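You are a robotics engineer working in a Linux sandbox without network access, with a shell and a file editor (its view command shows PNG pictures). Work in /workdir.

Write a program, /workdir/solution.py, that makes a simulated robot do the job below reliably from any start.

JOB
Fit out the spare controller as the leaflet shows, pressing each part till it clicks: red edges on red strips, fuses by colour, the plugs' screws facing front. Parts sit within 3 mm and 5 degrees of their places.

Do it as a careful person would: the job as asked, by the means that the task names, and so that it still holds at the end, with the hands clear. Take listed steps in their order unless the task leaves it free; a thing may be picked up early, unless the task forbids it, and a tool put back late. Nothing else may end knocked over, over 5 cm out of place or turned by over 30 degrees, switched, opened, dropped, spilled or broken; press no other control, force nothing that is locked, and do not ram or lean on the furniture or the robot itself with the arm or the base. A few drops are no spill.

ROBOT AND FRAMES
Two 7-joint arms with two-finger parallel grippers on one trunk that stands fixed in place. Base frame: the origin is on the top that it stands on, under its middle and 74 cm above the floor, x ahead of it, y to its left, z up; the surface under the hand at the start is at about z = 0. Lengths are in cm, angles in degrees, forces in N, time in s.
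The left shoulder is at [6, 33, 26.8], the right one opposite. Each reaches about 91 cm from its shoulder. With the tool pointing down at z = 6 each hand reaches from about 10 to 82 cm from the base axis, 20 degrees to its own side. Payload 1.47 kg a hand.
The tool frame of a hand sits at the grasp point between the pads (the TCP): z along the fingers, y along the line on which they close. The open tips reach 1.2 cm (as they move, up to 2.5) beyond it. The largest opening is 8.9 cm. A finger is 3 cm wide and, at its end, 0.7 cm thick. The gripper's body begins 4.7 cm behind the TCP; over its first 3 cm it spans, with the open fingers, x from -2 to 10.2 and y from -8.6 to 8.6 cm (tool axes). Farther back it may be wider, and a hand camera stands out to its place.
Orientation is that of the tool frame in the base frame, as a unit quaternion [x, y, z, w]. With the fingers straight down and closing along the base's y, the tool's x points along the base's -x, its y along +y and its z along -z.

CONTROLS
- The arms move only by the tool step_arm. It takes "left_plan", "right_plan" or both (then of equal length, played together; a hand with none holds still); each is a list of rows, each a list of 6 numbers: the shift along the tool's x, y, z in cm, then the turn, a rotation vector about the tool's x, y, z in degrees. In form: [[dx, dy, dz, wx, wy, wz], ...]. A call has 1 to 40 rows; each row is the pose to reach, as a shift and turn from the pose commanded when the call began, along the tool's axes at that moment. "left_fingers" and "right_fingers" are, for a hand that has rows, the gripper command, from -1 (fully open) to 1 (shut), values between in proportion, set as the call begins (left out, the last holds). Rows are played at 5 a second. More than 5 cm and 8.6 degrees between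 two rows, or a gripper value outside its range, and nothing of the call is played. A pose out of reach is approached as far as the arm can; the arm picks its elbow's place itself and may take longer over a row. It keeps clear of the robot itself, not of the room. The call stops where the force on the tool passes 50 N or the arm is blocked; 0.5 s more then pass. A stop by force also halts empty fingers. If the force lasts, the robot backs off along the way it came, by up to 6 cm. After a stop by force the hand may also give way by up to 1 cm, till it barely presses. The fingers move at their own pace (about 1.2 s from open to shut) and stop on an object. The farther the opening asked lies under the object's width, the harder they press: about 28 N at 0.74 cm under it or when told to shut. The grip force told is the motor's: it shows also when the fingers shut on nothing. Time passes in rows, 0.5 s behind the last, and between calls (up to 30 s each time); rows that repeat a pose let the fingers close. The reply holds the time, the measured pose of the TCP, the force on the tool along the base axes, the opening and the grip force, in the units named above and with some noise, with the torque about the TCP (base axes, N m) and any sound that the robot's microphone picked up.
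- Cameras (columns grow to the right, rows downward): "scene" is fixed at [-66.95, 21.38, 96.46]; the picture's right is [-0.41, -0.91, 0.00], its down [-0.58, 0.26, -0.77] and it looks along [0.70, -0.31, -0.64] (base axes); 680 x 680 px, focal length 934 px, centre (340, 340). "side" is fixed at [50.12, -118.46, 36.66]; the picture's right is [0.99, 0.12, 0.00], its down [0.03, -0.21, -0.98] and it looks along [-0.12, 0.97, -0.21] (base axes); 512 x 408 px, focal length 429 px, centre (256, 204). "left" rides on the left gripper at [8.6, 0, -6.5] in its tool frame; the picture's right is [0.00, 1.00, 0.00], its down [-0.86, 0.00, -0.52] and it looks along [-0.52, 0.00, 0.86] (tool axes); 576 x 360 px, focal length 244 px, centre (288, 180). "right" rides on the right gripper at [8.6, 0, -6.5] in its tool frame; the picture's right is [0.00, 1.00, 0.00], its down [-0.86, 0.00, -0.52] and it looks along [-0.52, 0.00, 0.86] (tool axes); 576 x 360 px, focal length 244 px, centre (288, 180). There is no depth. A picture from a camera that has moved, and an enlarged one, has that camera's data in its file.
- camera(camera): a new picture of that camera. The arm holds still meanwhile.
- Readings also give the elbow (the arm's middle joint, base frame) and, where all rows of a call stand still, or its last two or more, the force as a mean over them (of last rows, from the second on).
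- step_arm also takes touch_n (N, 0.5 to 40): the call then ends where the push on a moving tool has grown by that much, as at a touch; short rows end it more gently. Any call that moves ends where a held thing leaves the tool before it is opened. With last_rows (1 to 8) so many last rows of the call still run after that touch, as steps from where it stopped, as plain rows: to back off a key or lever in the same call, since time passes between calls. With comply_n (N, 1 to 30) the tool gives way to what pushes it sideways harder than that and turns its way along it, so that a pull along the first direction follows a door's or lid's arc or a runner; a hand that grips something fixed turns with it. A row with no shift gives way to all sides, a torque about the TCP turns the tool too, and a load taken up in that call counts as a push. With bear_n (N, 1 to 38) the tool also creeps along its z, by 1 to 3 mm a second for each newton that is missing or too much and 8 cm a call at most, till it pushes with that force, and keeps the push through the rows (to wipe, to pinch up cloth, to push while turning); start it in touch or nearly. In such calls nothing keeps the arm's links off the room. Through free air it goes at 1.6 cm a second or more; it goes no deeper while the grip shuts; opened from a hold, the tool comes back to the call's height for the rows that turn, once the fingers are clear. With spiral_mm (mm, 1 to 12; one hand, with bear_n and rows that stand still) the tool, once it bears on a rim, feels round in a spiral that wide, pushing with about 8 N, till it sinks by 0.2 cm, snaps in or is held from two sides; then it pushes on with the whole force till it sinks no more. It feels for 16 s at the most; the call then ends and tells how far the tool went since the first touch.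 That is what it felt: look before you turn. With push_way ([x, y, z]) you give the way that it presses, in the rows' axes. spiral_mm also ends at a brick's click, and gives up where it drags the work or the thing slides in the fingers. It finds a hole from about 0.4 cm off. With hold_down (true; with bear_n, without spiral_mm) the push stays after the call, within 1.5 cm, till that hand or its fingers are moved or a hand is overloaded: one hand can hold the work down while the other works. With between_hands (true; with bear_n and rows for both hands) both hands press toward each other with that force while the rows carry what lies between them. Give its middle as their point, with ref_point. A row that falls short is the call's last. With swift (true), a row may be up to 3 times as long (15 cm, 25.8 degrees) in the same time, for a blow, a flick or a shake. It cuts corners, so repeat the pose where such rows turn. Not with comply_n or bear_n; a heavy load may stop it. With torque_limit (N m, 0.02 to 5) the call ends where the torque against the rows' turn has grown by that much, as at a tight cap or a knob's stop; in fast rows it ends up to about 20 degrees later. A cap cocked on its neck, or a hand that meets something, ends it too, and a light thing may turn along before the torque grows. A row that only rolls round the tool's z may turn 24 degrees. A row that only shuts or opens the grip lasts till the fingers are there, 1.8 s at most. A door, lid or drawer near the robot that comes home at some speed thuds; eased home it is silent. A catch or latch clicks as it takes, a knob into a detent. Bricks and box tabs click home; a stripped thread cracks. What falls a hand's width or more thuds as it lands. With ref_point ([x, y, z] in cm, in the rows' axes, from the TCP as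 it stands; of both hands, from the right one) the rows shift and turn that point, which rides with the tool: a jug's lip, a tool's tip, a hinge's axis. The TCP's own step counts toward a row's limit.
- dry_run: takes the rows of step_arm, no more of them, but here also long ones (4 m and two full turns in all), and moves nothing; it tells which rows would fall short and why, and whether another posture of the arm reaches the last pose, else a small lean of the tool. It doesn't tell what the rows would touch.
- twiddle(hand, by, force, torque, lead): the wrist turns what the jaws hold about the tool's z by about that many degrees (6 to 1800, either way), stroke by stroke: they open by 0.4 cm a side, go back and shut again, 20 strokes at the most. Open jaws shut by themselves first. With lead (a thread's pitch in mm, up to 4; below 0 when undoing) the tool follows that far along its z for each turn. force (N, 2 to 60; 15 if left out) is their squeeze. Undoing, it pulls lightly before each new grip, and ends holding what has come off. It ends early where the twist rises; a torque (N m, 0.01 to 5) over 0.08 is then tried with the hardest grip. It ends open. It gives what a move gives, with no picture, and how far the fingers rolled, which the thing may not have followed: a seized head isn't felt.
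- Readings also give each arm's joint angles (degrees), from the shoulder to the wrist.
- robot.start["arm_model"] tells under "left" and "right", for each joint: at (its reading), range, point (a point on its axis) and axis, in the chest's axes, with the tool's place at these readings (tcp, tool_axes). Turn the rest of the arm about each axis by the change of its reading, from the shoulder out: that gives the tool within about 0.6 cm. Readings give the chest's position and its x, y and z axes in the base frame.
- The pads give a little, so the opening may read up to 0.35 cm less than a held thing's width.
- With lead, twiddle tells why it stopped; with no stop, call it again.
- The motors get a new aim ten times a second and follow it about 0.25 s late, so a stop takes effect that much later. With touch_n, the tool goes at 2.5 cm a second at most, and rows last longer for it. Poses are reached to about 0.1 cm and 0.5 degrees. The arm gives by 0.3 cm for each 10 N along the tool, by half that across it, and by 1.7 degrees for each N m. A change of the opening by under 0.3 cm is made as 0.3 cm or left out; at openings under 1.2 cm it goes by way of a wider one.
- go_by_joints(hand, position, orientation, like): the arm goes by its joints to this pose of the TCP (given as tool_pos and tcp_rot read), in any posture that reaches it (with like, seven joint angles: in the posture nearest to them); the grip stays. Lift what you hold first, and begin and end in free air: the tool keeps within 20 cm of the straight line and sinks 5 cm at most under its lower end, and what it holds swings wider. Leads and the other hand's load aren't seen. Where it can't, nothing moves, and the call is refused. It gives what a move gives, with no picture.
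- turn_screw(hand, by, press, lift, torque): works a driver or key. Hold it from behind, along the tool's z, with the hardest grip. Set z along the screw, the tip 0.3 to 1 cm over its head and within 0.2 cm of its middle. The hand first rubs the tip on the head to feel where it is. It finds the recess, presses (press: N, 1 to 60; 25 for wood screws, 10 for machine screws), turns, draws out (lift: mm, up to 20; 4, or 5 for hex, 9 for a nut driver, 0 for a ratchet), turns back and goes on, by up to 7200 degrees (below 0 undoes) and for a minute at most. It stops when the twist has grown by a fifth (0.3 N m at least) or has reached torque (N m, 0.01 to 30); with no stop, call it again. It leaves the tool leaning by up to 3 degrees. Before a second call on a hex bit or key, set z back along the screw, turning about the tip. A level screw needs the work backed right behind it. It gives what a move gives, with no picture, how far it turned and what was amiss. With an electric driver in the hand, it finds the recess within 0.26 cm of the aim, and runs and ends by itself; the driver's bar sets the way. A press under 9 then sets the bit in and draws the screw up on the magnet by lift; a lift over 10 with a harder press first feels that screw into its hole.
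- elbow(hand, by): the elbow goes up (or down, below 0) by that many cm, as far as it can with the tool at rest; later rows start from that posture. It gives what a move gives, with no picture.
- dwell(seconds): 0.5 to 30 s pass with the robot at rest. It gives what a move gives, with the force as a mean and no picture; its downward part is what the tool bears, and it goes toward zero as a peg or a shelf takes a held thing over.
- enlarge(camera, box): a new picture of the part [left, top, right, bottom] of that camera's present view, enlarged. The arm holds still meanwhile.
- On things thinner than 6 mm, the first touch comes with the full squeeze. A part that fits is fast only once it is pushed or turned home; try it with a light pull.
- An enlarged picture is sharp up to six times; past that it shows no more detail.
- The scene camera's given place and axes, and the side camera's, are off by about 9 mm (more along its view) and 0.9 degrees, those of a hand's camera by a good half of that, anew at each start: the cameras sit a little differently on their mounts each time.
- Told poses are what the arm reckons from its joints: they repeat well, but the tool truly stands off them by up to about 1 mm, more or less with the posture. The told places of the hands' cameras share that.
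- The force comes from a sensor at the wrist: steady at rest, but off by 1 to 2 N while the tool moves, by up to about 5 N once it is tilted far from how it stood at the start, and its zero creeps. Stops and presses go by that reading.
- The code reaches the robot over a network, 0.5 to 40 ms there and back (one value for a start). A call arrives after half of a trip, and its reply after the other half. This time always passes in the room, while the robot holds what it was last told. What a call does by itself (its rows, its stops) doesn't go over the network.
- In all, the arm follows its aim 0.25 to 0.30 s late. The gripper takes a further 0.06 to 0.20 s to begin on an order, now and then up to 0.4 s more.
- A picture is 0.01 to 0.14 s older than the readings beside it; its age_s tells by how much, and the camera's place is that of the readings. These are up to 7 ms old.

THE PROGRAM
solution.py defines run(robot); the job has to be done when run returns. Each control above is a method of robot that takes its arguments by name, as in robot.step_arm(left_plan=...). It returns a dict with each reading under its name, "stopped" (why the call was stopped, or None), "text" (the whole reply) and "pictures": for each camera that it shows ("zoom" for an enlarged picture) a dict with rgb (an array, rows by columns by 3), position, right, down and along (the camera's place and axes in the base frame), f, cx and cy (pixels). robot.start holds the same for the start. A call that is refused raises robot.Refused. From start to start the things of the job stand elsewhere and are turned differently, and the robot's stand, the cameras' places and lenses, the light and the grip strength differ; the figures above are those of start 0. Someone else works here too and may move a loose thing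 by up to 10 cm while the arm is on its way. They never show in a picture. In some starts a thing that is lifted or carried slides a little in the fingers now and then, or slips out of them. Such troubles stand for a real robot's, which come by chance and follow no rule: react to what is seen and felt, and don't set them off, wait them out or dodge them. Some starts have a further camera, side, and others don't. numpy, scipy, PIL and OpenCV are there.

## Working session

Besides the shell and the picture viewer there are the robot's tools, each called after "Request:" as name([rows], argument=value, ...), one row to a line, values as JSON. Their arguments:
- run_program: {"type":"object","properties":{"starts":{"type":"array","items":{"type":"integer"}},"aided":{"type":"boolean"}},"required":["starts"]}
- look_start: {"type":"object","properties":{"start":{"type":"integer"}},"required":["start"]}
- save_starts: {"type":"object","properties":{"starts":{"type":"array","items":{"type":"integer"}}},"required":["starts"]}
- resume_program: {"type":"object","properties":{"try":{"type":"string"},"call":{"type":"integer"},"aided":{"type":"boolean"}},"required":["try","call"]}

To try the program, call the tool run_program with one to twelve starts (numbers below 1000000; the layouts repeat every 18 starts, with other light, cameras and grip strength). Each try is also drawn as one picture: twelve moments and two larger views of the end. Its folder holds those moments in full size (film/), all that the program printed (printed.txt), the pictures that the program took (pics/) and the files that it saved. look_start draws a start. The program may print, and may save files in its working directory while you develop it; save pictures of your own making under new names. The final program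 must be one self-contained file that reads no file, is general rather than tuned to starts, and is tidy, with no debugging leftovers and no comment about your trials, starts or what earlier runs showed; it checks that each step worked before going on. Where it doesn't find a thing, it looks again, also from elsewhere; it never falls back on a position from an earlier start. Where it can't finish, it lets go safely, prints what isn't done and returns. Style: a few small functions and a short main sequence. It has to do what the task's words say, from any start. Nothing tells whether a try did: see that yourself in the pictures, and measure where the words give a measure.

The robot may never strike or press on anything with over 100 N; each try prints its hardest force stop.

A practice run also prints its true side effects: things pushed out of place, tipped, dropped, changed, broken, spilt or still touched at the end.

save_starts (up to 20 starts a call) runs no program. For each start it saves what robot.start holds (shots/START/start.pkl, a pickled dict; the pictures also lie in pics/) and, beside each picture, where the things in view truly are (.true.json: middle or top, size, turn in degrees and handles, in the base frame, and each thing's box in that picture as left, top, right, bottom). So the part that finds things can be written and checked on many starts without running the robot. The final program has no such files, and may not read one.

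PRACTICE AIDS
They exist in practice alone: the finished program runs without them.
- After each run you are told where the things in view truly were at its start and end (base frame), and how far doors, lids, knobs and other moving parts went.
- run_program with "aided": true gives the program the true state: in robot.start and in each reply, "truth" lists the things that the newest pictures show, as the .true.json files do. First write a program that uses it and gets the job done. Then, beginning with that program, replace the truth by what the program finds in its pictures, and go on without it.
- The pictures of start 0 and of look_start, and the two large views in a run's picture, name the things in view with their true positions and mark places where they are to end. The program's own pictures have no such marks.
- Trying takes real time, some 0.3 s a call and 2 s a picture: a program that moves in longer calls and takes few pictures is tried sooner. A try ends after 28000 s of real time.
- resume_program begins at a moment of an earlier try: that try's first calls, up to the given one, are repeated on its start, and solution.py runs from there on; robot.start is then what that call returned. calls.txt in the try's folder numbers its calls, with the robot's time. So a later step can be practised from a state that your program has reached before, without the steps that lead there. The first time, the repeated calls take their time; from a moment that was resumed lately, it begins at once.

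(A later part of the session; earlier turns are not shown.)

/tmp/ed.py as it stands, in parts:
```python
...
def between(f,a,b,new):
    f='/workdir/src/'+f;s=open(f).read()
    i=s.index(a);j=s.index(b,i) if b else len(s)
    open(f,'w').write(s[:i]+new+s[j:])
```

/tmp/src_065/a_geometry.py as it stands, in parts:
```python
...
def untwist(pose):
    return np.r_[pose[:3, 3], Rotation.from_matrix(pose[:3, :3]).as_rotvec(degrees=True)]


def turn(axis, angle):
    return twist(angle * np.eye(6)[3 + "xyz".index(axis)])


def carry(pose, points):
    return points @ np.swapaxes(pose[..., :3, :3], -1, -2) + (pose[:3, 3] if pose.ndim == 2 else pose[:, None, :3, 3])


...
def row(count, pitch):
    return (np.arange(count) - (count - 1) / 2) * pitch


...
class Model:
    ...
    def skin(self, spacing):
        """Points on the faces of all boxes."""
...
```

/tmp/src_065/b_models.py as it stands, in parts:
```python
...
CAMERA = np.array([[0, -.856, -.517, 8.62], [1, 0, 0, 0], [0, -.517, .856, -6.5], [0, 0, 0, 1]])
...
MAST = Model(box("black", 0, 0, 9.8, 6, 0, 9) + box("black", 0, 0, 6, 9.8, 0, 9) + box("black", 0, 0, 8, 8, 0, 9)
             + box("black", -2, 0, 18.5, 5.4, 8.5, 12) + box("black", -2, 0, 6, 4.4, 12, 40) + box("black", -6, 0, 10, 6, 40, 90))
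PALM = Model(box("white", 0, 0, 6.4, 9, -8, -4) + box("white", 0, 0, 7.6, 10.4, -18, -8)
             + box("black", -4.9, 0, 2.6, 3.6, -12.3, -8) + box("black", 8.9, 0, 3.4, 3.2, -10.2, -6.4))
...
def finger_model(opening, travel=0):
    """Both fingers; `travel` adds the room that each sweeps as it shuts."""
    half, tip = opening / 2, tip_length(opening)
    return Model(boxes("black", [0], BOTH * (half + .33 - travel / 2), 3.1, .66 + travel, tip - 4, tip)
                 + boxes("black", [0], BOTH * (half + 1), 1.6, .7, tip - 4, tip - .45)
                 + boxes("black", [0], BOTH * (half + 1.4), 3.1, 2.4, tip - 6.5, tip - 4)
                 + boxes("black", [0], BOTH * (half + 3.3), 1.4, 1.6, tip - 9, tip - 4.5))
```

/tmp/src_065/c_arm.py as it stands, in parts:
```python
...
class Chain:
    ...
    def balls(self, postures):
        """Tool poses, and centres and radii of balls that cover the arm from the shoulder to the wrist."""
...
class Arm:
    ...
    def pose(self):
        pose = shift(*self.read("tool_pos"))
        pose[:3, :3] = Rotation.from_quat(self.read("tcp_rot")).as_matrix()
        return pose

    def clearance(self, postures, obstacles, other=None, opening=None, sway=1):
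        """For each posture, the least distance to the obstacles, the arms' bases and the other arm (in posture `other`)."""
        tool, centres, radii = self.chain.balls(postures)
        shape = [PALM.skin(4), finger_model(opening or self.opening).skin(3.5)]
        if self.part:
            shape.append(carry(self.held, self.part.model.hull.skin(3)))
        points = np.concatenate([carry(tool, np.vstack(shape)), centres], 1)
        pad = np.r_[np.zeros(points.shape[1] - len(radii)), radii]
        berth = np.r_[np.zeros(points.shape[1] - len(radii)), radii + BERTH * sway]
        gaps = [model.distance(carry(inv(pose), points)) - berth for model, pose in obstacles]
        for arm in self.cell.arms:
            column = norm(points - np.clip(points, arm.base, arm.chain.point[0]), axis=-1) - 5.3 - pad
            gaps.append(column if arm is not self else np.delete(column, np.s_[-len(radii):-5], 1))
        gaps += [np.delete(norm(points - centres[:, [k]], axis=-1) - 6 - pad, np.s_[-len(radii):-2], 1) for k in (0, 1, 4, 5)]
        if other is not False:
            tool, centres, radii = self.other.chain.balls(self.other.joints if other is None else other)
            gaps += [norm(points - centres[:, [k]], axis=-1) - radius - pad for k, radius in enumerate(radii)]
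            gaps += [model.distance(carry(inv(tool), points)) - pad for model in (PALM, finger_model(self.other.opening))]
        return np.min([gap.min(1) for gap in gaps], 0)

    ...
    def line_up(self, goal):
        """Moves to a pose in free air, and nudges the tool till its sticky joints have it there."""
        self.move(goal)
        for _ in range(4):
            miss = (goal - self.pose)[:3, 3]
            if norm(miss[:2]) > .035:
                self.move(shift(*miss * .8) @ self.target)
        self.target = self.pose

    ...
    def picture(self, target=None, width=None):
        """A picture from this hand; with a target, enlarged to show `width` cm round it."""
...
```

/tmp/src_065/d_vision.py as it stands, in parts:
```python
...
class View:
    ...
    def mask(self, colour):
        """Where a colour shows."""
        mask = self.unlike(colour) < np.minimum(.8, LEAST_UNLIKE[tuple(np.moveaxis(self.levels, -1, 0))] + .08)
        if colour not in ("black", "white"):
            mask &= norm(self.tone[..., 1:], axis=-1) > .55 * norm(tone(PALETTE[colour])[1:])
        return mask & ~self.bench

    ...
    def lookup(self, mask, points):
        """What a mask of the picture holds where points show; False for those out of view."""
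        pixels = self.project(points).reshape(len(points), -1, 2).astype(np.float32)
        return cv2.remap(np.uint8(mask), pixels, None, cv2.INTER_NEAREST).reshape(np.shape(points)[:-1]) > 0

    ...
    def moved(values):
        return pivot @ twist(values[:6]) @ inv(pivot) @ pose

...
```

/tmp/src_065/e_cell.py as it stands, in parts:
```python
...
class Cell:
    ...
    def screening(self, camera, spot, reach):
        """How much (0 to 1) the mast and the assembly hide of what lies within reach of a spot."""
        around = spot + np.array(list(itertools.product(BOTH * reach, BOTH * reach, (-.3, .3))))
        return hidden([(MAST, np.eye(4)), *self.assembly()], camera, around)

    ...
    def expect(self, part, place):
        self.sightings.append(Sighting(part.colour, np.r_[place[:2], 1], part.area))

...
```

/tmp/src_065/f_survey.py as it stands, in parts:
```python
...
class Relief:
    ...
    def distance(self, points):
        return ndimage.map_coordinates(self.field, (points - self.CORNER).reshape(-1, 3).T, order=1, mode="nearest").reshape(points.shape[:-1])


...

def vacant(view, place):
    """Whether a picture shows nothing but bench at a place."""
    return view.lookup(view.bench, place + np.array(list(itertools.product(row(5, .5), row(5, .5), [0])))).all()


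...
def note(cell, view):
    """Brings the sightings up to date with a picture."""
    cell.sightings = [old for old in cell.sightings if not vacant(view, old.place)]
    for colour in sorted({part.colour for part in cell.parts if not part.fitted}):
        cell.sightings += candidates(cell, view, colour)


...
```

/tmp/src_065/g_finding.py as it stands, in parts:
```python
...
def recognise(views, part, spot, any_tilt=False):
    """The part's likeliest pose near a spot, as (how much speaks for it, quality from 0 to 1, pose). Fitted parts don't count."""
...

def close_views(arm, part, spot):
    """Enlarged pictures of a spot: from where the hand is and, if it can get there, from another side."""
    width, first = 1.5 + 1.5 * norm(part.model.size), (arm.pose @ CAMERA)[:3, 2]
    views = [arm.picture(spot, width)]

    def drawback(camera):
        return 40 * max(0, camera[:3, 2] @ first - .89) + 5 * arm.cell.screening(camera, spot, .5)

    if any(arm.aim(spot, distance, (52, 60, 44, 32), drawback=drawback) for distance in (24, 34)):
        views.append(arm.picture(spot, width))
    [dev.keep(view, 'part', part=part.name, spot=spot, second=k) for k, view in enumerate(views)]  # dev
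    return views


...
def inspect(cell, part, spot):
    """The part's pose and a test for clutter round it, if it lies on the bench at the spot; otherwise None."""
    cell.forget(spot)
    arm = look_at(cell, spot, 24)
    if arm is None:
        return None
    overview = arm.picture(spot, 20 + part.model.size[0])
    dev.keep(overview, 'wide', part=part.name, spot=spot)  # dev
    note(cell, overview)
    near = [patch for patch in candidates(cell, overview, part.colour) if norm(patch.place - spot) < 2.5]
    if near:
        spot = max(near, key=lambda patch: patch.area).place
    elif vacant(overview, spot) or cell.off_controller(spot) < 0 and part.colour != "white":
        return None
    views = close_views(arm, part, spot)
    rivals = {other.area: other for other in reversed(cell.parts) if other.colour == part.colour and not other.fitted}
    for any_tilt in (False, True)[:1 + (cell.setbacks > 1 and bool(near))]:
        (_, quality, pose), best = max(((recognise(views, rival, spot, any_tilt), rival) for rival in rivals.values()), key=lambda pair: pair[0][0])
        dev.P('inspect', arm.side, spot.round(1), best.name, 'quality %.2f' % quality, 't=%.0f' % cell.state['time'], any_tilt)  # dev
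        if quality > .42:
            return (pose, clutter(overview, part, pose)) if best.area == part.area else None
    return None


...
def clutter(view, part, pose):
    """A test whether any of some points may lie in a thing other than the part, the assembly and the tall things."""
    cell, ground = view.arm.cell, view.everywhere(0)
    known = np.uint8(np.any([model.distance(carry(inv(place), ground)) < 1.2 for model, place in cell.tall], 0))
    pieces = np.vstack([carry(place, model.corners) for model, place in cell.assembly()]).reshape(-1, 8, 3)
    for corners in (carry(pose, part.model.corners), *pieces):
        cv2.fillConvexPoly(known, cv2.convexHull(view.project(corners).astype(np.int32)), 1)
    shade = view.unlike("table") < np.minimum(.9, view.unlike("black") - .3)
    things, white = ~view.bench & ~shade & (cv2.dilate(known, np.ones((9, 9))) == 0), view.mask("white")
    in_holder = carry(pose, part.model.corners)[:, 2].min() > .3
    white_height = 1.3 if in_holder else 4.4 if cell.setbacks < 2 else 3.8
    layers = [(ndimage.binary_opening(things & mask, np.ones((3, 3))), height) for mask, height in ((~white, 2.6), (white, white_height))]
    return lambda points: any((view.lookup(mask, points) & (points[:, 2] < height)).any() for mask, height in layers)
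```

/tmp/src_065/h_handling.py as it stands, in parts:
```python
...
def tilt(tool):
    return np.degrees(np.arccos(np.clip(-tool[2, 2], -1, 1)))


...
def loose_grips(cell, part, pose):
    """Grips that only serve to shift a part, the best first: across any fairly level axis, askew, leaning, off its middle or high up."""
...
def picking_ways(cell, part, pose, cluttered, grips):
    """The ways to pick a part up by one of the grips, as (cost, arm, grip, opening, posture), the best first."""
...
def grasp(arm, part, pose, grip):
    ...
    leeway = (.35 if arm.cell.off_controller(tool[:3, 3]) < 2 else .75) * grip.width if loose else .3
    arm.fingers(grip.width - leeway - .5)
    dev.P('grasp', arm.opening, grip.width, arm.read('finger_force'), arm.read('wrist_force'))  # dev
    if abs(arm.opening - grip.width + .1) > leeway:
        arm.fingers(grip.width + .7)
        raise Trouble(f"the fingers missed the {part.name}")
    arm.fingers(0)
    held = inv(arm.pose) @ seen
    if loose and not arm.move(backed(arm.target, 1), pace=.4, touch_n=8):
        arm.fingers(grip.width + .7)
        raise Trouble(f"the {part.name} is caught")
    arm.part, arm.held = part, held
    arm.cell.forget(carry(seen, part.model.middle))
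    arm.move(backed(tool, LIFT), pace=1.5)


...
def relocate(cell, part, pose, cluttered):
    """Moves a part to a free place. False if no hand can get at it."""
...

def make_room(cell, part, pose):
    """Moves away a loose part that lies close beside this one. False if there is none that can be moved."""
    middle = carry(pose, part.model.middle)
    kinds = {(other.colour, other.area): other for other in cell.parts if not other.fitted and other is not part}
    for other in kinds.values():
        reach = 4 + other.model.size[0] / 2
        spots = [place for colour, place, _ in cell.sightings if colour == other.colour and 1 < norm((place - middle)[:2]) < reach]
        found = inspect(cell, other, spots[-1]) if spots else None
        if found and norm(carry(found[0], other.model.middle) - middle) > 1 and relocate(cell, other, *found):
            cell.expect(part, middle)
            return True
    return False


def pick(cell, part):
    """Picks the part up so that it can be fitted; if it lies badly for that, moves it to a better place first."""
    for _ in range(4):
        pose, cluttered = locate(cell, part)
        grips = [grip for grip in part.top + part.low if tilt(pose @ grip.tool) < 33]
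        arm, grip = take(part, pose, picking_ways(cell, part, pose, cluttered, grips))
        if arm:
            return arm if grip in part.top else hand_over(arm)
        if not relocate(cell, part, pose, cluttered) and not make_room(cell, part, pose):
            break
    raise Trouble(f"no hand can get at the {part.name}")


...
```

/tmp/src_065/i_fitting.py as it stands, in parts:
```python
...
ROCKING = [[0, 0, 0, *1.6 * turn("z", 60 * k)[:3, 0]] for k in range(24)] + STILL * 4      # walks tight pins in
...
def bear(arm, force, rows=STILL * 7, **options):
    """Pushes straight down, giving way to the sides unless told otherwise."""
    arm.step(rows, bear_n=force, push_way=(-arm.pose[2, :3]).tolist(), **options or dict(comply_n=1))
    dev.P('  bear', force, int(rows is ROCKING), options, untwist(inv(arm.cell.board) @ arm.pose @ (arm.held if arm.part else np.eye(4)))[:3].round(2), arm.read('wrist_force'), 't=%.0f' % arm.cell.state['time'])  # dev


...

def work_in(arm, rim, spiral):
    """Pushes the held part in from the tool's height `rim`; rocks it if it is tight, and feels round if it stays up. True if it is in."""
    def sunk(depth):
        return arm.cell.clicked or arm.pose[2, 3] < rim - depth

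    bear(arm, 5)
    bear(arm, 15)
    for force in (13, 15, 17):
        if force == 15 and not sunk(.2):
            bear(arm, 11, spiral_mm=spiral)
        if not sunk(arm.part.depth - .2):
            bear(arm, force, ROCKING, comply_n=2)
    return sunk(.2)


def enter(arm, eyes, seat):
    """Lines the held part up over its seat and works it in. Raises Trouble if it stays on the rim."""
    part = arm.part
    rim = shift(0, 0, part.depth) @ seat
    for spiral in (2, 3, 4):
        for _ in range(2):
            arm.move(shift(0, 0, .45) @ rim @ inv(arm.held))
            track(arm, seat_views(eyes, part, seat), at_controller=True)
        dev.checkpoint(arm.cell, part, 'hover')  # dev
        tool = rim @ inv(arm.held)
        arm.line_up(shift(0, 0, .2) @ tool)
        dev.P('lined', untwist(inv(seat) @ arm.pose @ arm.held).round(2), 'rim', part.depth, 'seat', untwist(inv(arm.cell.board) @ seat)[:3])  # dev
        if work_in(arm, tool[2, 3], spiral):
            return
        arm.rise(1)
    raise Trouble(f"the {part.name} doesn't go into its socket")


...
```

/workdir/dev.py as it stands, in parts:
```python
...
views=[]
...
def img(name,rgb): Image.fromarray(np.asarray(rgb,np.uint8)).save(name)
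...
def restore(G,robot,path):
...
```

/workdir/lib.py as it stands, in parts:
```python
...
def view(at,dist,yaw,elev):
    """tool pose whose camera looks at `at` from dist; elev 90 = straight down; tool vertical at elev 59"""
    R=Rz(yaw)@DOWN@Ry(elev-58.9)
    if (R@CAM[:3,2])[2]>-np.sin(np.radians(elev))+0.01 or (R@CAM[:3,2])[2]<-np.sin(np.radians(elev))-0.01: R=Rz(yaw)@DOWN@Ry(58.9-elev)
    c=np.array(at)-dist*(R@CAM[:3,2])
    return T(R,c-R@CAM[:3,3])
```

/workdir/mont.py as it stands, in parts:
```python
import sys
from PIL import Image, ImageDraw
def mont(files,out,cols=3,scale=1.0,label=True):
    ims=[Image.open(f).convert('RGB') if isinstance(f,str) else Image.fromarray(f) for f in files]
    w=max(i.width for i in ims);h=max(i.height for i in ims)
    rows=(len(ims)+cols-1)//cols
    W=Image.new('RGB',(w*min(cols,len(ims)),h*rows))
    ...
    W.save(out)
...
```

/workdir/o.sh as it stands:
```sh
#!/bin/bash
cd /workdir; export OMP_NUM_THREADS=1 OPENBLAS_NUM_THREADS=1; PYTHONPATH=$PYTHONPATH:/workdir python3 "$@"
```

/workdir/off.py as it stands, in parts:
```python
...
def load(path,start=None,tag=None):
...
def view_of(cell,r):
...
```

View /tmp/m.png

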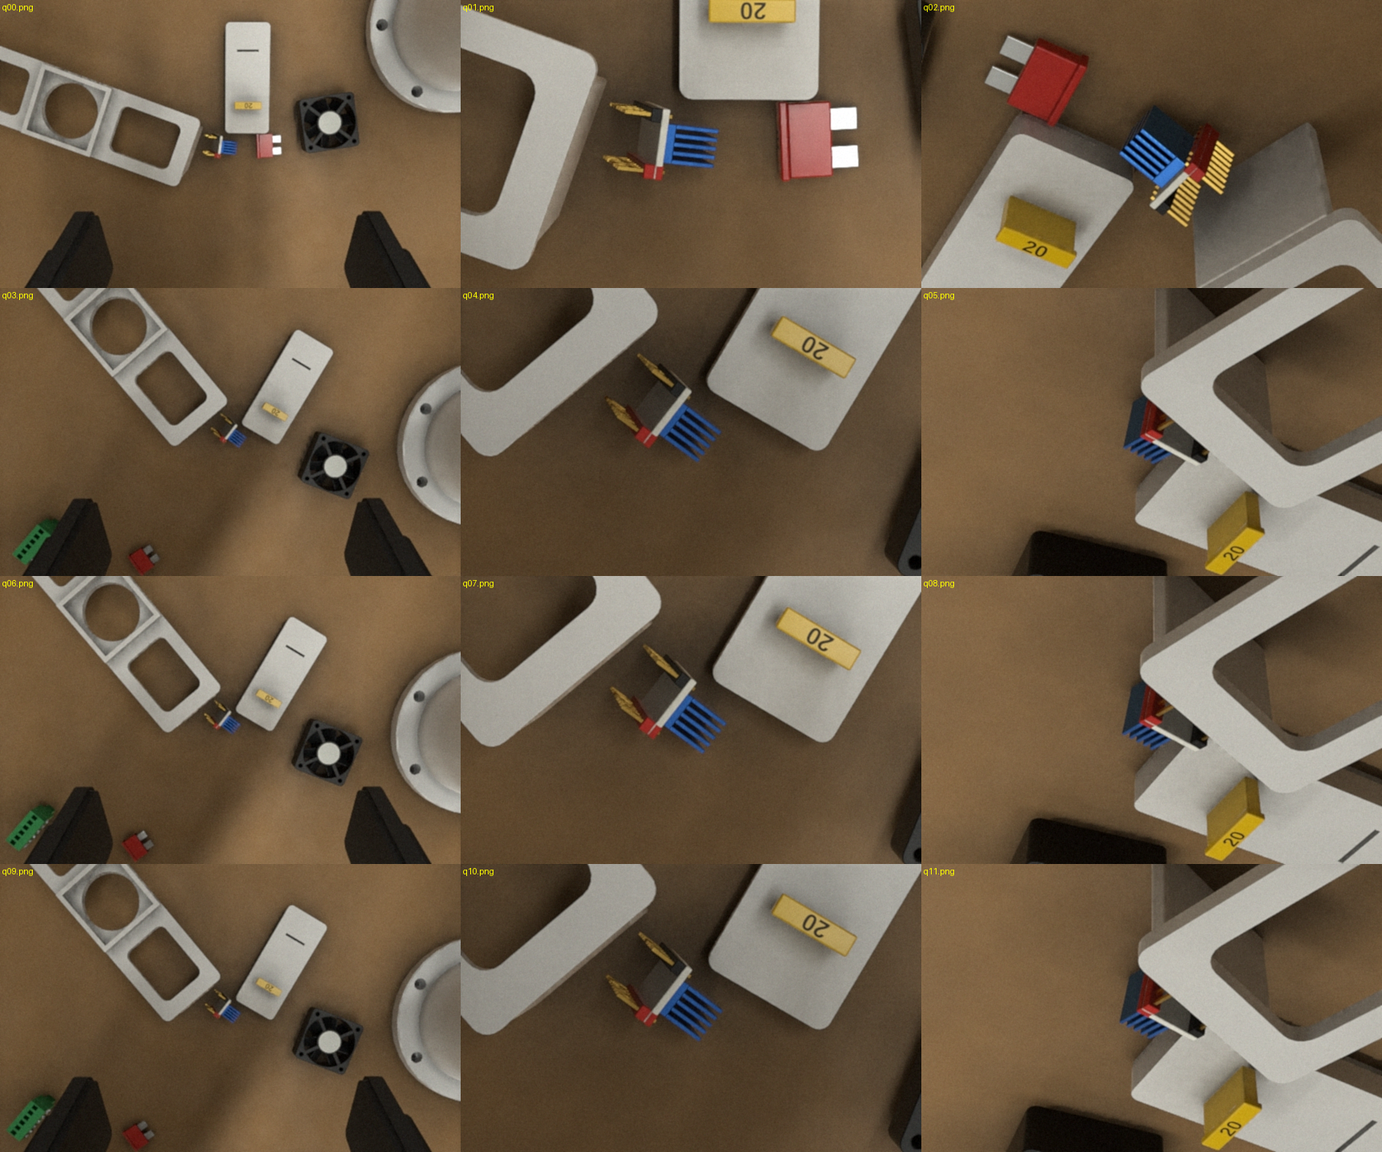

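```bash
cd /workdir; sed -n '/===== 6-pole/,/FITTED/p' runs/065_start91/dbg.txt | grep -v -e guess -e '^track' -e '^  bear' -e '\[o' -e facing | cut -c1-330 | head -70; echo; sed -n '/===== stepper driver 3/,/FITTED.*True/p' runs/065_start91/dbg.txt | grep -v -e guess -e '\[o' -e facing | cut -c1-200 | head -70
```

```text
===== 6-pole plug t=1863.1 cpu 655
inspect right [ 22.8 -29.1   1. ] 6-pole plug quality 0.73 t=1877 False
ways ['2.4 l top 1.4', '2.8 l top 1.4', '3.4 l top 1.4', '3.5 r top 1.4']
hover left [-0.06  0.08  0.    0.17  0.02  0.22] share 0.59 tilt 1
TROUBLE 6-pole plug the left hand was held up on its way t=1909
strays [] []
inspect right [ 22.8 -29.    1. ] 6-pole plug quality 0.70 t=1927 False
ways ['3.7 l top 1.4', '3.8 l top 1.4', '3.8 l top 1.4', '4.4 r top 1.4']
hover left [-0.05  0.12 -0.    0.64  0.02 -0.09] share 0.57 tilt 0
TROUBLE 6-pole plug the left hand was held up on its way t=1958
strays [] []
inspect right [ 22.8 -29.1   1. ] 6-pole plug quality 0.70 t=1976 False
ways ['2.6 l top 1.4', '4.0 r top 1.4', '4.1 l top 1.4', '4.8 l top 1.4']
hover left [-0.06  0.12  0.    0.55 -0.04  0.24] share 0.58 tilt 0
TROUBLE 6-pole plug the left hand was held up on its way t=2005
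strays [] []
inspect left [ 22.8 -28.8   1. ] 6-pole plug quality 0.68 t=2028 False
ways ['3.6 l top 1.4', '4.2 r top 1.4', '4.9 l top 1.4', '5.6 l top 1.4']
hover left [-0.    0.04 -0.    0.24  0.03 -0.3 ] share 0.59 tilt 1
TROUBLE 6-pole plug the left hand was held up on its way t=2056
strays [] []
inspect left [ 22.9 -28.8   1. ] 6-pole plug quality 0.67 t=2075 False
ways ['5.4 l top 1.4', '5.8 r top 1.4', '6.1 l top 1.4', '6.8 l top 1.4']
REFUSED left [  59.1   25.7   13.9  106.1  -18.8   43.8 -137.4] [ 46.823  47.874  41.4    77.888 -32.738  66.097 -87.9  ]
REFUSED left [  52.4   37.1   28.4   91.8  -26.4   55.3 -112.5] [ 46.823  47.874  41.4    77.888 -32.738  66.097 -87.9  ]
REFUSED left [  49.5   42.6   35.1   84.7  -29.7   60.8 -100.1] [ 46.823  47.874  41.4    77.888 -32.738  66.097 -87.9  ]
REFUSED left [ 48.6  45.4  37.9  80.9 -31.   63.7 -94.1] [ 46.823  47.874  41.4    77.888 -32.738  66.097 -87.9  ]
REFUSED left [ 48.6  45.4  37.9  80.9 -31.   63.7 -94.1] [ 46.823  47.874  41.4    77.888 -32.738  66.097 -87.9  ]
REFUSED left [ 48.6  45.4  37.9  80.9 -31.   63.7 -94.1] [ 46.823  47.874  41.4    77.888 -32.738  66.097 -87.9  ]
hover right [ 0.07 -0.07 -0.02 -0.56 -0.08  0.13] share 0.71 tilt 1
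   ELBOW right #1157 elbow 4.5 tool 2.5 gap 24.4 [ 101.6  -16.1  -74.8  160.5  146.   -28.8 -122.3]
grasp 3.04 3.048 27.1 [0.6 0.1 0.3]
   ELBOW right #1160 elbow 9.0 tool 6.9 gap 31.2 [  84.4  -31.3  -52.7  158.1  146.4  -48.2 -119.8]
   CARRY right [ 23. -29.  10.] [ 40. -26.  15.] top 15 now [ 40. -26.  15.] dq 37
REFUSED right [ 69.  -27.4 -38.2 157.7 111.3 -26.  -84.2] [ 54.319 -24.344 -23.988 157.985  74.437  -4.092 -46.305]
   CARRY right [ 40. -26.  15.] [ 44. -22.  18.] top 18 now [ 45. -22.  18.] dq 19
   CARRY right [ 44. -22.  18.] [ 46. -17.  20.] top 20 now [ 46. -17.  20.] dq 20
   CARRY right [ 46. -17.  20.] [ 41. -12.  17.] top 20 now [ 41. -12.  17.] dq 36
   CARRY right [ 41. -12.  17.] [ 34. -18.  10.] top 17 now [ 34. -18.  10.] dq 37
watch True hidden 0.42 own 0.00 bearing -55
lined [ 0.   -0.04  0.94 -0.09  0.07 -0.14] rim 0.78 seat [5.   5.   1.32]
   ~ step_arm #1179 t=2151.7 ['heard: snap']
seated [-0.01 -0.01  0.03  0.22  0.11 -0.52] proud 0.04 True
FITTED 6-pole plug True t=2160

===== stepper driver 3 t=322.2 cpu 80
inspect left [45.7 14.8  1. ] stepper driver 3 quality 0.65 t=340 False
ways ['2.2 r low 1.4', '2.3 l low 1.4', '2.7 r low 1.4', '3.2 l low 1.4']
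hover right [ 0.01 -0.01  0.01 -0.3  -0.04 -0.08] share 0.53 tilt 14
grasp 2.03 2.03 27.7 [ 0.2  0.1 -0.1]
   CARRY right [46. 15. 10.] [42. 20. 11.] top 11 now [42. 20. 11.] dq 18
   CARRY right [42. 20. 11.] [48. 17. 13.] top 13 now [48. 17. 13.] dq 43
   CARRY right [48. 17. 13.] [31. 11. 12.] top 13 now [31. 11. 12.] dq 46
track [[0.19, -0.21, 0.02, -0.19, 0.51, -0.39], [0.0, -0.0, 0.0, -0.0, -0.0, -0.0], [0.01, 0.07, 0.01, 0.01, 0.01, 0.0]] [0.72  0.816]
take 1.31 1.3 [-0.4 -0.3 -0.1] [ 0.8  0.1 -0.1] [0. 0. 0. 0. 0. 0.]
   CARRY left [31. 15. 14.] [ 29. -13.  11.] top 14 now [ 29. -13.  11.] dq 93
track [[-0.01, 0.01, 0.11, 0.08, 2.73, -0.23], [-0.0, 0.0, 0.0, 0.0, 0.0, -0.0]] [0.709]
watch True hidden 0.10 own 0.22 bearing 0
track [[0.03, -0.07, -0.12, 0.11, -2.41, -0.22], [0.02, 0.01, 0.01, -0.08, 0.08, 0.04], [-0.02, 0.09, -0.03, -0.25, -0.11, 0.02]] [0.673 0.72  0.913 0.782]
track [[0.03, -0.01, 0.02, -0.51, 1.59, 0.05], [0.03, 0.03, 0.01, -0.1, 0.01, 0.03], [-0.01, 0.09, -0.03, -0.25, -0.1, 0.0]] [0.575 0.722 0.731 0.791]
lined [ 0.16 -0.06  0.87 -0.12 -0.09  0.24] rim 0.58 seat [-0.    0.8   1.47]
  bear 5 0 {} [0.18 0.78 2.07] [-0.5  1.   4.9] t=429
  bear 15 0 {} [0.38 0.79 1.95] [-1.1 -0.3 14.1] t=431
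  bear 13 1 {'comply_n': 2} [0.68 0.76 1.7 ] [-1.7 -0.9 13.7] t=438
  bear 15 1 {'comply_n': 2} [0.81 0.8  1.56] [ 0.1 -0.9 15.3] t=444
  bear 20 0 {} [0.81 0.77 1.53] [-1.3 -0.2 19.9] t=446
  bear 24 0 {} [0.82 0.79 1.49] [-1.1 -1.2 24. ] t=448
  bear 2 0 {} [0.8  0.72 1.51] [ 0.4 -2.3  2. ] t=450
track [[-0.02, -0.07, 0.43, 0.55, -1.03, 0.4], [0.01, 0.02, -0.0, -0.07, 0.0, 0.06], [-0.01, 0.08, -0.03, -0.27, -0.11, -0.0]] [0.32  0.737 0.285 0.767]
seated [ 0.03 -0.08 -0.25 -0.56 -1.03 -0.38] proud -0.23 False
  bear 15 0 {} [-0.04  0.74  5.27] [-0.3  1.1 14.3] t=465
  bear 22 0 {} [-0.08  0.71  5.22] [-1.4  1.6 22.3] t=467
  bear 28 0 {} [-0.17  0.72  5.22] [-0.7  1.2 27.3] t=469
  bear 33 0 {} [-0.28  0.72  5.14] [ 0.6  2.2 33. ] t=471
  bear 38 0 {} [-0.41  0.7   5.05] [-0.3  1.9 37.6] t=473
  bear 2 0 {} [-0.93  0.67  5.05] [ 1.2 -2.4  3.5] t=475
track [[0.01, -0.1, 0.49, 0.04, -11.85, 0.26], [-0.0, 0.05, 0.0, -0.14, 0.04, 0.06], [-0.03, 0.09, -0.02, -0.24, -0.11, 0.06]] [0.387 0.721 0.267 0.779]
seated [  0.31  -0.09  -0.29  -0.01 -11.84  -0.45] proud -0.14 False
  bear 15 0 {} [-0.21  0.72  5.26] [-0.2  0.9 14.7] t=492
  bear 22 0 {} [-0.26  0.72  5.22] [-1.7  2.2 22.3] t=494
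  bear 28 0 {} [-0.38  0.7   5.16] [-0.5  2.9 28. ] t=496
  bear 33 0 {} [-0.49  0.71  5.09] [ 0.1  2.4 32.8] t=498
  bear 38 0 {} [-0.64  0.71  4.97] [-1.1  2.7 37.4] t=500
  bear 2 0 {} [-0.99  0.73  5.02] [ 1.3 -0.2  3.9] t=502
track [[0.02, -0.1, 0.5, 0.06, -12.23, 0.46], [-0.0, 0.06, 0.01, -0.14, 0.05, 0.05], [-0.03, 0.09, -0.02, -0.25, -0.1, 0.07]] [0.393 0.666 0.252 0.778]
seated [  0.32  -0.11  -0.29  -0.2  -12.24  -0.37] proud -0.14 False
   ELBOW left #329 elbow 4.9 tool 2.9 gap 8.7 [ 60.5  20.6   2.8 118.3  -1.6  40.9 153. ]
  bear 15 0 {} [-0.19  0.7   5.28] [-0.4  1.4 15.2] t=518
  bear 22 0 {} [-0.28  0.71  5.25] [-0.9  2.4 22.3] t=520
  bear 28 0 {} [-0.34  0.7   5.18] [-1.9  2.6 28.2] t=522
  bear 33 0 {} [-0.5   0.69  5.09] [-0.4  2.5 32. ] t=524
  bear 38 0 {} [-0.62  0.69  5.  ] [-0.7  3.  38.4] t=526
  bear 2 0 {} [-1.    0.71  5.02] [ 1.5 -1.6  3.4] t=528
track [[0.02, -0.09, 0.5, -0.39, -12.39, 0.17], [-0.01, 0.0, -0.0, -0.14, 0.05, 0.05], [-0.02, 0.08, -0.02, -0.24, -0.1, 0.07]] [0.337 0.679 0.285 0.776]
seated [  0.33  -0.09  -0.29   0.25 -12.39  -0.11] proud -0.13 False
FITTED stepper driver 3 False t=531
TROUBLE stepper driver 3 the stepper driver 3 didn't click t=531
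ways ['0.7 l top 1.4', '1.8 l top 1.4', '1.9 r top 1.4', '2.3 r top 1.4']
hover left [-0.02 -0.04  0.   -0.16 -0.19 -0.95] share 0.35 tilt 12
grasp 2.03 1.3 27.9 [-0.5 -0.1  0. ]
TROUBLE stepper driver 3 the fingers missed the stepper driver 3 t=550
strays [[29.1, -14.3, 2.2]] [5.4 0.4]
stray [ 29.1 -13.5   1.8  47.   47.5 -81.2] quality 0.78
ways []
ways ['2.0 l loose 1.4', '2.3 r loose 1.4', '2.4 l loose 1.4', '2.5 r loose 1.4']
hover left [-0.01  0.11 -0.03  0.57 -0.82 -0.59] share 0.42 tilt 1
grasp 2.03 2.0299999999999994 28.3 [ 0.6 -0.1  1.1]
   CARRY left [ 29. -14.  12.] [42. -3. 10.] top 12 now [42. -3. 10.] dq 76
put down [42. -3.  0.] 0 49
strays [] [4.8 0.6 0.5]
inspect left [40.5 -4.   1. ] stepper driver 3 quality 0.64 t=643 False
ways ['3.0 l low 1.4', '3.0 l low 1.4', '3.1 r low 1.4', '3.8 l low 1.4']
hover left [ 0.   -0.02 -0.03 -0.19  0.16 -0.1 ] share 0.82 tilt 15
grasp 2.03 2.03 27.8 [-0.4  0.  -0.5]
   CARRY left [40. -4. 10.] [37. -3. 13.] top 13 now [37. -3. 13.] dq 52
```

```bash
cd /workdir; grep -B7 -A3 '^TROUBLE' runs/065_start89/dbg.txt | grep -v -e guess | cut -c1-220; grep -B4 -A3 '^TROUBLE fan' runs/065_start90/dbg.txt | grep -v -e guess | cut -c1-220
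```

```text
inspect left [46.4 13.   1. ] stepper driver 5 quality 0.85 t=658 False
ways ['2.3 r low 1.4', '2.3 l low 1.4', '2.5 l low 1.4', '3.1 r low 1.4']
hover right [-0.02 -0.01 -0.05  0.08 -0.04 -0.1 ] share 0.86 tilt 15
grasp 1.25 2.03 0.0 [ 0.2 -0.5 -0.1]
TROUBLE stepper driver 5 the fingers missed the stepper driver 5 t=693
strays [] []
--
inspect left [13.1 -2.   1. ] processor board quality 0.85 t=834 False
ways []
ways ['1.7 l loose 1.4', '1.9 l loose 1.4', '2.1 l loose 1.4', '2.3 r loose 1.4']
hover left [-0.03  0.03 -0.   -0.56 -0.08 -0.3 ] share 0.66 tilt 13
table at 0.0023605467967504623
grasp 5.07 5.09 27.5 [0.3 0.8 7. ]
TROUBLE processor board the processor board is caught t=874
strays [] []
--
inspect right [ 22.  -36.7   1. ] yellow fuse quality 0.75 t=1380 False
ways []
ways ['4.2 r loose 1.4', '4.4 r loose 1.4', '4.7 r loose 1.4', '4.7 r loose 1.4']
hover right [-0.01 -0.03 -0.01 -0.67  0.75  0.03] share 0.64 tilt 26
table at 0.0054095609525215416
grasp 1.87 1.8799999999999994 27.1 [ 1.7 -1.3  1.4]
   ~ step_arm #794 t=1403.5 ['stopped in row 6 (right hand): the held thing left the tool; the commanded pose is now the measured ']
TROUBLE yellow fuse the yellow fuse slipped out of the fingers t=1404
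strays [] []
--
inspect right [ 42.8 -29.8   1. ] 6-pole plug quality 0.79 t=1821 False
ways ['2.6 r top 1.4', '3.7 r top 1.4', '4.0 r top 1.4', '4.6 r top 1.4']
hover right [-0.03 -0.06 -0.   -0.19 -0.04 -0.03] share 0.62 tilt 1
grasp 1.27 1.3 20.0 [ 1.4 -0.1 -0.8]
   CARRY right [ 43. -30.  11.] [ 33. -18.  10.] top 11 now [ 33. -18.  10.] dq 26
track [[0.04, 0.1, 0.02, -0.09, 1.78, -0.16], [0.0, 0.0, 0.0, -0.0, 0.0, -0.0]] [0.289]
   [o053]
TROUBLE 6-pole plug the 6-pole plug isn't where it should be in the fingers t=1857
   CARRY right [ 33. -18.  10.] [33.  6. 11.] top 11 now [33.  6. 11.] dq 33
put down [33.  6.  0.] 0 47
strays [] [2.7]
inspect right [ 40.9 -37.4   1. ] fan quality 0.75 t=1937 False
ways ['0.9 r top 1.4', '1.8 r top 1.4', '2.1 r top 1.4', '2.5 r top 1.4']
hover right [ 0.02 -0.03 -0.   -0.14  0.03  0.1 ] share 0.76 tilt 1
grasp 3.17 3.99 0.0 [-0.1  1.7 -0.4]
TROUBLE fan the fingers missed the fan t=1958
strays [] []
```

```bash
cd /workdir; cat > t11.py <<'E'
from off import *
cell=dev.restore(globals(),types.SimpleNamespace(start={}),'065_start91/ck11')
R_=[r for r in pickle.load(open('runs/065_start91/views.pkl','rb'))['views'] if r['tag']=='hover' and r['part']=='6-pole plug']
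L,R=cell.arms
Q=[(r['joints']['left'],r['joints']['right']) for r in R_[:4]]
Q.append((np.array([46.823,47.874,41.4,77.888,-32.738,66.097,-87.9]),Q[-1][1]))
for q,qr in Q:
    cell.state['right_joint angles']=qr;cell.state['left_opening']=4.4;cell.state['right_opening']=8.9
    tool,c,r=L.chain.balls(q);c=c[0]
    t2,c2,r2=R.chain.balls(qr);c2=c2[0]
    print(q,qr,'tool',tool[0,:3,3].round(1),t2[0,:3,3].round(1))
    print(' mast',(MAST.distance(c)-r).min().round(1))
    D=norm(c[:,None]-c2[None],axis=2)-r[:,None]-r2[None]
    print(' other',D.min().round(1),np.unravel_index(D.argmin(),D.shape))
    print(' fingers',[(m.distance(carry(inv(t2[0]),c))-r).min().round(1) for m in (PALM,finger_model(8.9))])
    P=carry(tool[0],PALM.skin(1));print(' palm',(norm(P[:,None]-c2[None],axis=2)-r2).min().round(1),(norm(P-np.clip(P,R.base,R.chain.point[0]),axis=1)-5.3).min().round(1))
E
./o.sh t11.py; cat runs/06[345]*/dbg.txt runs/05[89]*/dbg.txt | grep '^lined' | python3 -c "
import sys,re,numpy as np
A=np.array([[float(x) for x in re.search(r'\[(.*?)\]',l).group(1).split()] for l in sys.stdin])
d=np.hypot(A[:,0],A[:,1]);print(len(d),np.percentile(d,[50,90,97,99]),np.sort(d)[-12:])"; sed -n '285,300p' runs/065_start91/calls.txt
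```

```text
[ 47.7  49.6  39.8  78.8 -33.7  63.4 -87.6] [-15.  -48.   -0.2 128.    0.1  99.9 -31.7] tool [ 23.1 -29.    8.5] [ 27.  -38.7  39.2]
 mast 10.0
 other 3.6 (np.int64(14), np.int64(1))
 fingers [np.float64(7.7), np.float64(3.0)]
 palm 2.7 1.5
[ 47.4  49.6  39.4  79.5 -33.   62.2 -87.8] [-14.4 -48.   -0.2 128.   -0.3 100.  -10.6] tool [ 23.2 -28.9   8.1] [ 27.  -38.6  39.2]
 mast 10.1
 other 3.9 (np.int64(14), np.int64(1))
 fingers [np.float64(7.7), np.float64(3.3)]
 palm 3.1 1.7
[ 47.7  50.   39.5  78.6 -33.   63.4 -87.9] [-14.6 -48.   -0.3 128.   -0.1 100.    8.8] tool [ 23.1 -28.9   8.1] [ 27.  -38.7  39.2]
 mast 10.0
 other 3.8 (np.int64(14), np.int64(1))
 fingers [np.float64(7.7), np.float64(3.8)]
 palm 3.0 1.7
[ 47.4  49.3  39.7  79.6 -33.6  62.5 -87.2] [-14.3 -47.9  -0.3 128.   -0.4 100.1 -89.6] tool [ 23.1 -28.9   8.4] [ 27.  -38.7  39.1]
 mast 10.2
 other 3.7 (np.int64(14), np.int64(1))
 fingers [np.float64(7.6), np.float64(4.2)]
 palm 2.8 1.6
[ 46.823  47.874  41.4    77.888 -32.738  66.097 -87.9  ] [-14.3 -47.9  -0.3 128.   -0.4 100.1 -89.6] tool [ 23.1 -28.9  11. ] [ 27.  -38.7  39.1]
 mast 10.4
 other 4.4 (np.int64(14), np.int64(1))
 fingers [np.float64(5.2), np.float64(2.6)]
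 palm 0.7 1.6
512 [0.03162278 0.07582207 0.10033417 0.11020203] [0.10440307 0.10630146 0.1077033  0.1077033  0.10816654 0.10816654
 0.11045361 0.11045361 0.117047   0.12041595 0.15       0.17088007]
285 437.5 s step_arm
286 443.6 s step_arm
287 445.6 s step_arm
288 447.5 s step_arm
289 449.5 s step_arm
290 450.6 s step_arm
291 452.2 s step_arm
292 452.2 s enlarge
293 452.2 s enlarge
294 455.6 s step_arm
295 456.8 s step_arm
296 457.7 s step_arm
297 458.7 s step_arm
298 459.6 s step_arm
299 460.6 s step_arm
300 463.1 s step_arm
```

```bash
cd /workdir; python3 - <<'E'
import re,glob,numpy as np
# lateral offset of the held part from its seat during work_in, per insertion
out=[]
for f in glob.glob('runs/06[345]_*/dbg.txt')+glob.glob('runs/05[89]_*/dbg.txt'):
    seat=None
    for l in open(f):
        if l.startswith('lined'):
            seat=np.array([float(x) for x in re.findall(r'\[(.*?)\]',l)[-1].split()]);m=0
        elif l.startswith('  bear') and seat is not None:
            p=np.array([float(x) for x in re.findall(r'\[(.*?)\]',l)[0].split()]);m=max(m,np.hypot(*(p-seat)[:2]))
            if l.startswith('  bear 2 '): out.append((round(m,2),f[5:16],seat[:2].tolist()));seat=None
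print(len(out),sorted(out)[-14:])
E
python3 - <<'E'
import sys;sys.path.insert(0,'/workdir'); from ed import *
sub('c_arm.py','''            column = norm(points - np.clip(points, arm.base, arm.chain.point[0]), axis=-1) - 5.3 - pad
            gaps.append(column if arm is not self else np.delete(column, np.s_[-len(radii):-5], 1))
''','''            column = norm(points - np.clip(points, arm.base, arm.chain.point[0]), axis=-1) - pad
            gaps.append(column - 7 if arm is not self else np.delete(column - 5.3, np.s_[-len(radii):-5], 1))
''')
sub('c_arm.py','''        for _ in range(4):
            miss = (goal - self.pose)[:3, 3]
            if norm(miss[:2]) > .035:
''','''        for tolerance in [.035] * 4 + [.08] * 4:
            miss = (goal - self.pose)[:3, 3]
            if norm(miss[:2]) > tolerance:
''')
sub('h_handling.py','pace=.4, touch_n=8):','pace=.4, touch_n=12):')
between('i_fitting.py','def work_in(','def enter(','''def work_in(arm, rim, spiral):
    """Pushes the held part in from the tool's pose `rim`; rocks it if it is tight, and feels round if it stays up. True if it is in."""
    def sunk(depth):
        return arm.cell.clicked or arm.pose[2, 3] < rim[2, 3] - depth

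    bear(arm, 5)
    bear(arm, 15)
    for force in (13, 15, 17):
        if force == 15 and not sunk(.2):
            bear(arm, 11, spiral_mm=spiral)
        if not sunk(arm.part.depth - .2):
            bear(arm, force, ROCKING, comply_n=2)
        if not arm.cell.clicked and norm((arm.pose - rim)[:2, 3]) > .3 + spiral / 10:
            return False        # it has slid off its socket
    return sunk(.2)


''')
sub('i_fitting.py','work_in(arm, tool[2, 3], spiral)','work_in(arm, tool, spiral)')
sub('f_survey.py','''def vacant(view, place):
    """Whether a picture shows nothing but bench at a place."""
    return view.lookup(view.bench, place + np.array(list(itertools.product(row(5, .5), row(5, .5), [0])))).all()
''','''def vacant(view, place, area=0):
    """Whether a picture shows nothing but bench at a place, over an area of 4 cm2 or more."""
    steps = row(5, max(area, 4) ** .5 / 4)
    return view.lookup(view.bench, place + np.array(list(itertools.product(steps, steps, [0])))).all()
''')
sub('f_survey.py','if not vacant(view, old.place)]','if not vacant(view, old.place, old.area)]')
sub('g_finding.py','''def close_views(arm, part, spot):
    """Enlarged pictures of a spot: from where the hand is and, if it can get there, from another side."""
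    width, first = 1.5 + 1.5 * norm(part.model.size), (arm.pose @ CAMERA)[:3, 2]
    views = [arm.picture(spot, width)]

    def drawback(camera):
        return 40 * max(0, camera[:3, 2] @ first - .89) + 5 * arm.cell.screening(camera, spot, .5)
''','''def lofty(view):
    """Where a picture shows white things that may be the tall fan bridge: long ones, and those partly out of view."""
    white = view.mask("white")
    _, labels, stats, _ = cv2.connectedComponentsWithStats(cv2.dilate(np.uint8(white), np.ones((5, 5))))
    corners, sizes = stats[:, :2], stats[:, 2:4]
    cut = (corners == 0).any(1) | (corners + sizes == view.size).any(1)
    return white & (cut | (norm(sizes, axis=1) * view.pose[2, 3] / view.f > 12))[labels]


def close_views(overview, part, spot):
    """Enlarged pictures of a spot: from where the overview was taken and, if the hand can get there, from another side."""
    arm, width, first = overview.arm, 1.5 + 1.5 * norm(part.model.size), overview.pose[:3, 2]
    views, screens = [arm.picture(spot, width)], lofty(overview) & (part.colour != "white")

    def drawback(camera):
        sight = spot + np.outer(np.linspace(1, 4, 7), camera[:3, 2] / camera[2, 2])
        return 40 * max(0, camera[:3, 2] @ first - .89) + 5 * arm.cell.screening(camera, spot, .5) + 20 * overview.lookup(screens, sight).mean()
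''')
sub('g_finding.py','views = close_views(arm, part, spot)','views = close_views(overview, part, spot)',2)
between('g_finding.py','    in_holder = ','    return lambda points: any','''    tall = lofty(view) & (carry(pose, part.model.corners)[:, 2].min() < .3)
    heights = (~white, 2.6), (white, 1.4), (tall, 4.4 if cell.setbacks < 2 else 3.8)
    layers = [(ndimage.binary_opening(things & mask, np.ones((3, 3))), height) for mask, height in heights]
''')
between('h_handling.py','def make_room(','def pick(','''def make_room(cell, part, pose):
    """Moves away a loose part that lies close beside this one, the likeliest and nearest first. False if none can be moved."""
    middle, near, passed = carry(pose, part.model.middle), [], []
    for other, (colour, place, area) in itertools.product(cell.parts, cell.sightings):
        distance = norm((place - middle)[:2])
        gap = distance - norm(other.model.size) / 2
        if not other.fitted and other is not part and colour == other.colour and distance > 1 and gap < 4:
            near.append((abs(np.log(area / other.area)) + gap / 4, other, place))
    for _, other, place in sorted(near, key=lambda entry: entry[0]):
        if len(passed) < 5 and all(area != other.area or norm(place - spot) > 2 for area, spot in passed):
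            passed.append((other.area, place))
            found = inspect(cell, other, place)
            if found and norm(carry(found[0], other.model.middle) - middle) > 1 and relocate(cell, other, *found):
                cell.expect(part, middle)
                return True
    return False


''')
E
sed -n '/^def clutter/,$p' src/g_finding.py
```

```text
512 [(np.float64(0.14), '058_start59', [7.4, -4.0]), (np.float64(0.14), '064_start82', [-0.8, 5.0]), (np.float64(0.15), '065_start92', [0.8, -4.0]), (np.float64(0.16), '058_start60', [5.0, 5.0]), (np.float64(0.16), '064_start85', [4.6, -4.0]), (np.float64(0.16), '065_start91', [-5.4, -4.0]), (np.float64(0.17), '058_start55', [-0.0, 0.8]), (np.float64(0.17), '059_start64', [-0.8, 5.0]), (np.float64(0.18), '065_start93', [-5.6, 5.0]), (np.float64(0.2), '065_start90', [0.0, 0.8]), (np.float64(0.23), '065_start86', [7.4, -4.0]), (np.float64(0.24), '058_start54', [4.6, -4.0]), (np.float64(0.33), '063_start77', [4.6, -4.0]), (np.float64(0.82), '065_start91', [-0.0, 0.8])]
def clutter(view, part, pose):
    """A test whether any of some points may lie in a thing other than the part, the assembly and the tall things."""
    cell, ground = view.arm.cell, view.everywhere(0)
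    known = np.uint8(np.any([model.distance(carry(inv(place), ground)) < 1.2 for model, place in cell.tall], 0))
    pieces = np.vstack([carry(place, model.corners) for model, place in cell.assembly()]).reshape(-1, 8, 3)
    for corners in (carry(pose, part.model.corners), *pieces):
        cv2.fillConvexPoly(known, cv2.convexHull(view.project(corners).astype(np.int32)), 1)
    shade = view.unlike("table") < np.minimum(.9, view.unlike("black") - .3)
    things, white = ~view.bench & ~shade & (cv2.dilate(known, np.ones((9, 9))) == 0), view.mask("white")
    tall = lofty(view) & (carry(pose, part.model.corners)[:, 2].min() < .3)
    heights = (~white, 2.6), (white, 1.4), (tall, 4.4 if cell.setbacks < 2 else 3.8)
    layers = [(ndimage.binary_opening(things & mask, np.ones((3, 3))), height) for mask, height in heights]
    return lambda points: any((view.lookup(mask, points) & (points[:, 2] < height)).any() for mask, height in layers)
```

```bash
cd /workdir; sed -i 's/(white, 1.4), (tall/(white, 1.3), (tall/' src/g_finding.py; cat > t12.py <<'E'
from off import *
import time
cell=dev.restore(globals(),types.SimpleNamespace(start={}),'065_start87/ck04')
S=pickle.load(open('/tmp/p87.pkl','rb'))
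part=cell.parts[4]
dev.P=lambda *a:None
V=[view_of(cell,r) for r in S[:3]]
ev,q,pose=recognise(V[1:],part,S[1]['spot']);print(q,untwist(pose))
ims=[]
for i in (0,3,18,21):
    o=view_of(cell,S[i]);m=lofty(o);im=o.rgb.copy();im[o.mask('white')]=(0,255,255);im[m]=(255,0,255);ims.append(im)
    spot=S[i+1]['spot']
    print([round(float(o.lookup(m,spot+np.outer(np.linspace(1,4,7),(c:=(turn("z", b + 90) @ turn("x", 90 + 52)))[:3,2]/c[2,2])).mean()),1) for b in range(0,360,30)])
    cell.setbacks=0
    cl=clutter(o,part,pose)
    t=time.time()
    print(len(picking_ways(cell,part,pose,cl,[g for g in part.top+part.low if tilt(pose@g.tool)<33])))
    G=loose_grips(cell,part,pose);print(len(G),[(round(w[0],1),w[1].side,round(w[2].width,2),round(tilt(pose@w[2].tool))) for w in picking_ways(cell,part,pose,cl,G[:400])[:4]],time.time()-t)
for k,im in enumerate(ims): dev.img('/tmp/r%d.png'%k,im)
middle=carry(pose,part.model.middle);near=[]
for other,(colour,place,area) in itertools.product(cell.parts,cell.sightings):
    d=norm((place-middle)[:2]);gap=d-norm(other.model.size)/2
    if not other.fitted and other is not part and colour==other.colour and d>1 and gap<4: near.append((round(abs(np.log(area/other.area))+gap/4,2),other.name,place.round(1).tolist()))
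print(*sorted(near)[:25],sep='\n')
E
./o.sh t12.py; python3 mont.py /tmp/m.png 2 1 /tmp/r[0-3].png
```

```text
0.6109380722045898 [ 24.261 -24.409   1.266  76.048 -86.871 -65.415]
[0.0, 0.0, 0.0, 0.0, 0.0, 0.4, 0.4, 0.0, 0.0, 0.0, 0.0, 0.0]
0
5102 [(np.float64(3.5), 'left', np.float64(1.56), 0), (np.float64(3.7), 'left', np.float64(1.56), 0), (np.float64(4.0), 'left', np.float64(1.56), 0), (np.float64(4.1), 'left', np.float64(1.56), 0)] 2.703615427017212
[0.0, 0.0, 0.0, 0.0, 0.0, 0.3, 0.3, 0.0, 0.0, 0.0, 0.0, 0.0]
0
5102 [(np.float64(3.5), 'left', np.float64(1.56), 0), (np.float64(3.6), 'left', np.float64(1.56), 0), (np.float64(3.8), 'left', np.float64(1.56), 0), (np.float64(4.0), 'left', np.float64(1.56), 0)] 2.78438401222229
[0.0, 0.6, 0.6, 0.6, 0.1, 0.7, 0.6, 0.4, 0.0, 0.0, 0.0, 0.0]
0
5102 [] 2.6516482830047607
[0.0, 0.0, 0.0, 0.0, 0.0, 0.4, 0.4, 0.3, 0.0, 0.0, 0.0, 0.0]
0
5102 [(np.float64(3.7), 'left', np.float64(1.56), 0), (np.float64(3.8), 'left', np.float64(1.56), 0), (np.float64(3.9), 'left', np.float64(1.56), 0), (np.float64(4.0), 'left', np.float64(1.56), 0)] 2.823298931121826
(np.float64(-0.53), 'fan bridge', [21.1, -28.9, 1.0])
(np.float64(-0.47), 'fan bridge', [21.0, -29.0, 1.0])
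(np.float64(-0.4), 'fan bridge', [21.1, -29.0, 1.0])
(np.float64(-0.31), 'fan bridge', [21.0, -29.1, 1.0])
(np.float64(-0.28), 'fan bridge', [21.2, -29.2, 1.0])
(np.float64(-0.18), 'fan bridge', [21.1, -29.4, 1.0])
(np.float64(-0.13), 'fan bridge', [21.2, -29.4, 1.0])
(np.float64(0.07), 'fan bridge', [29.3, -27.5, 1.0])
(np.float64(0.16), 'fan bridge', [28.9, -28.3, 1.0])
(np.float64(0.35), 'red fuse', [21.1, -23.4, 1.0])
(np.float64(0.37), 'red fuse', [21.0, -22.7, 1.0])
(np.float64(0.41), 'red fuse', [20.9, -22.9, 1.0])
(np.float64(0.47), 'red fuse', [20.0, -24.0, 1.0])
(np.float64(0.59), 'red fuse', [21.0, -22.7, 1.0])
(np.float64(0.77), 'fan bridge', [33.1, -29.0, 1.0])
(np.float64(0.85), 'fan bridge', [21.0, -31.4, 1.0])
(np.float64(0.96), 'fan bridge', [21.0, -31.5, 1.0])
(np.float64(1.0), 'yellow fuse', [21.0, -27.8, 1.0])
(np.float64(1.04), 'yellow fuse', [21.2, -27.8, 1.0])
(np.float64(2.11), 'yellow fuse', [21.2, -27.8, 1.0])
(np.float64(2.27), 'fan bridge', [20.7, -24.0, 1.0])
(np.float64(2.82), 'fan bridge', [15.1, -26.3, 1.0])
(np.float64(2.82), 'fan bridge', [20.7, -23.8, 1.0])
(np.float64(2.83), 'fan bridge', [15.1, -26.0, 1.0])
(np.float64(2.87), 'fan bridge', [14.9, -26.2, 1.0])
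```

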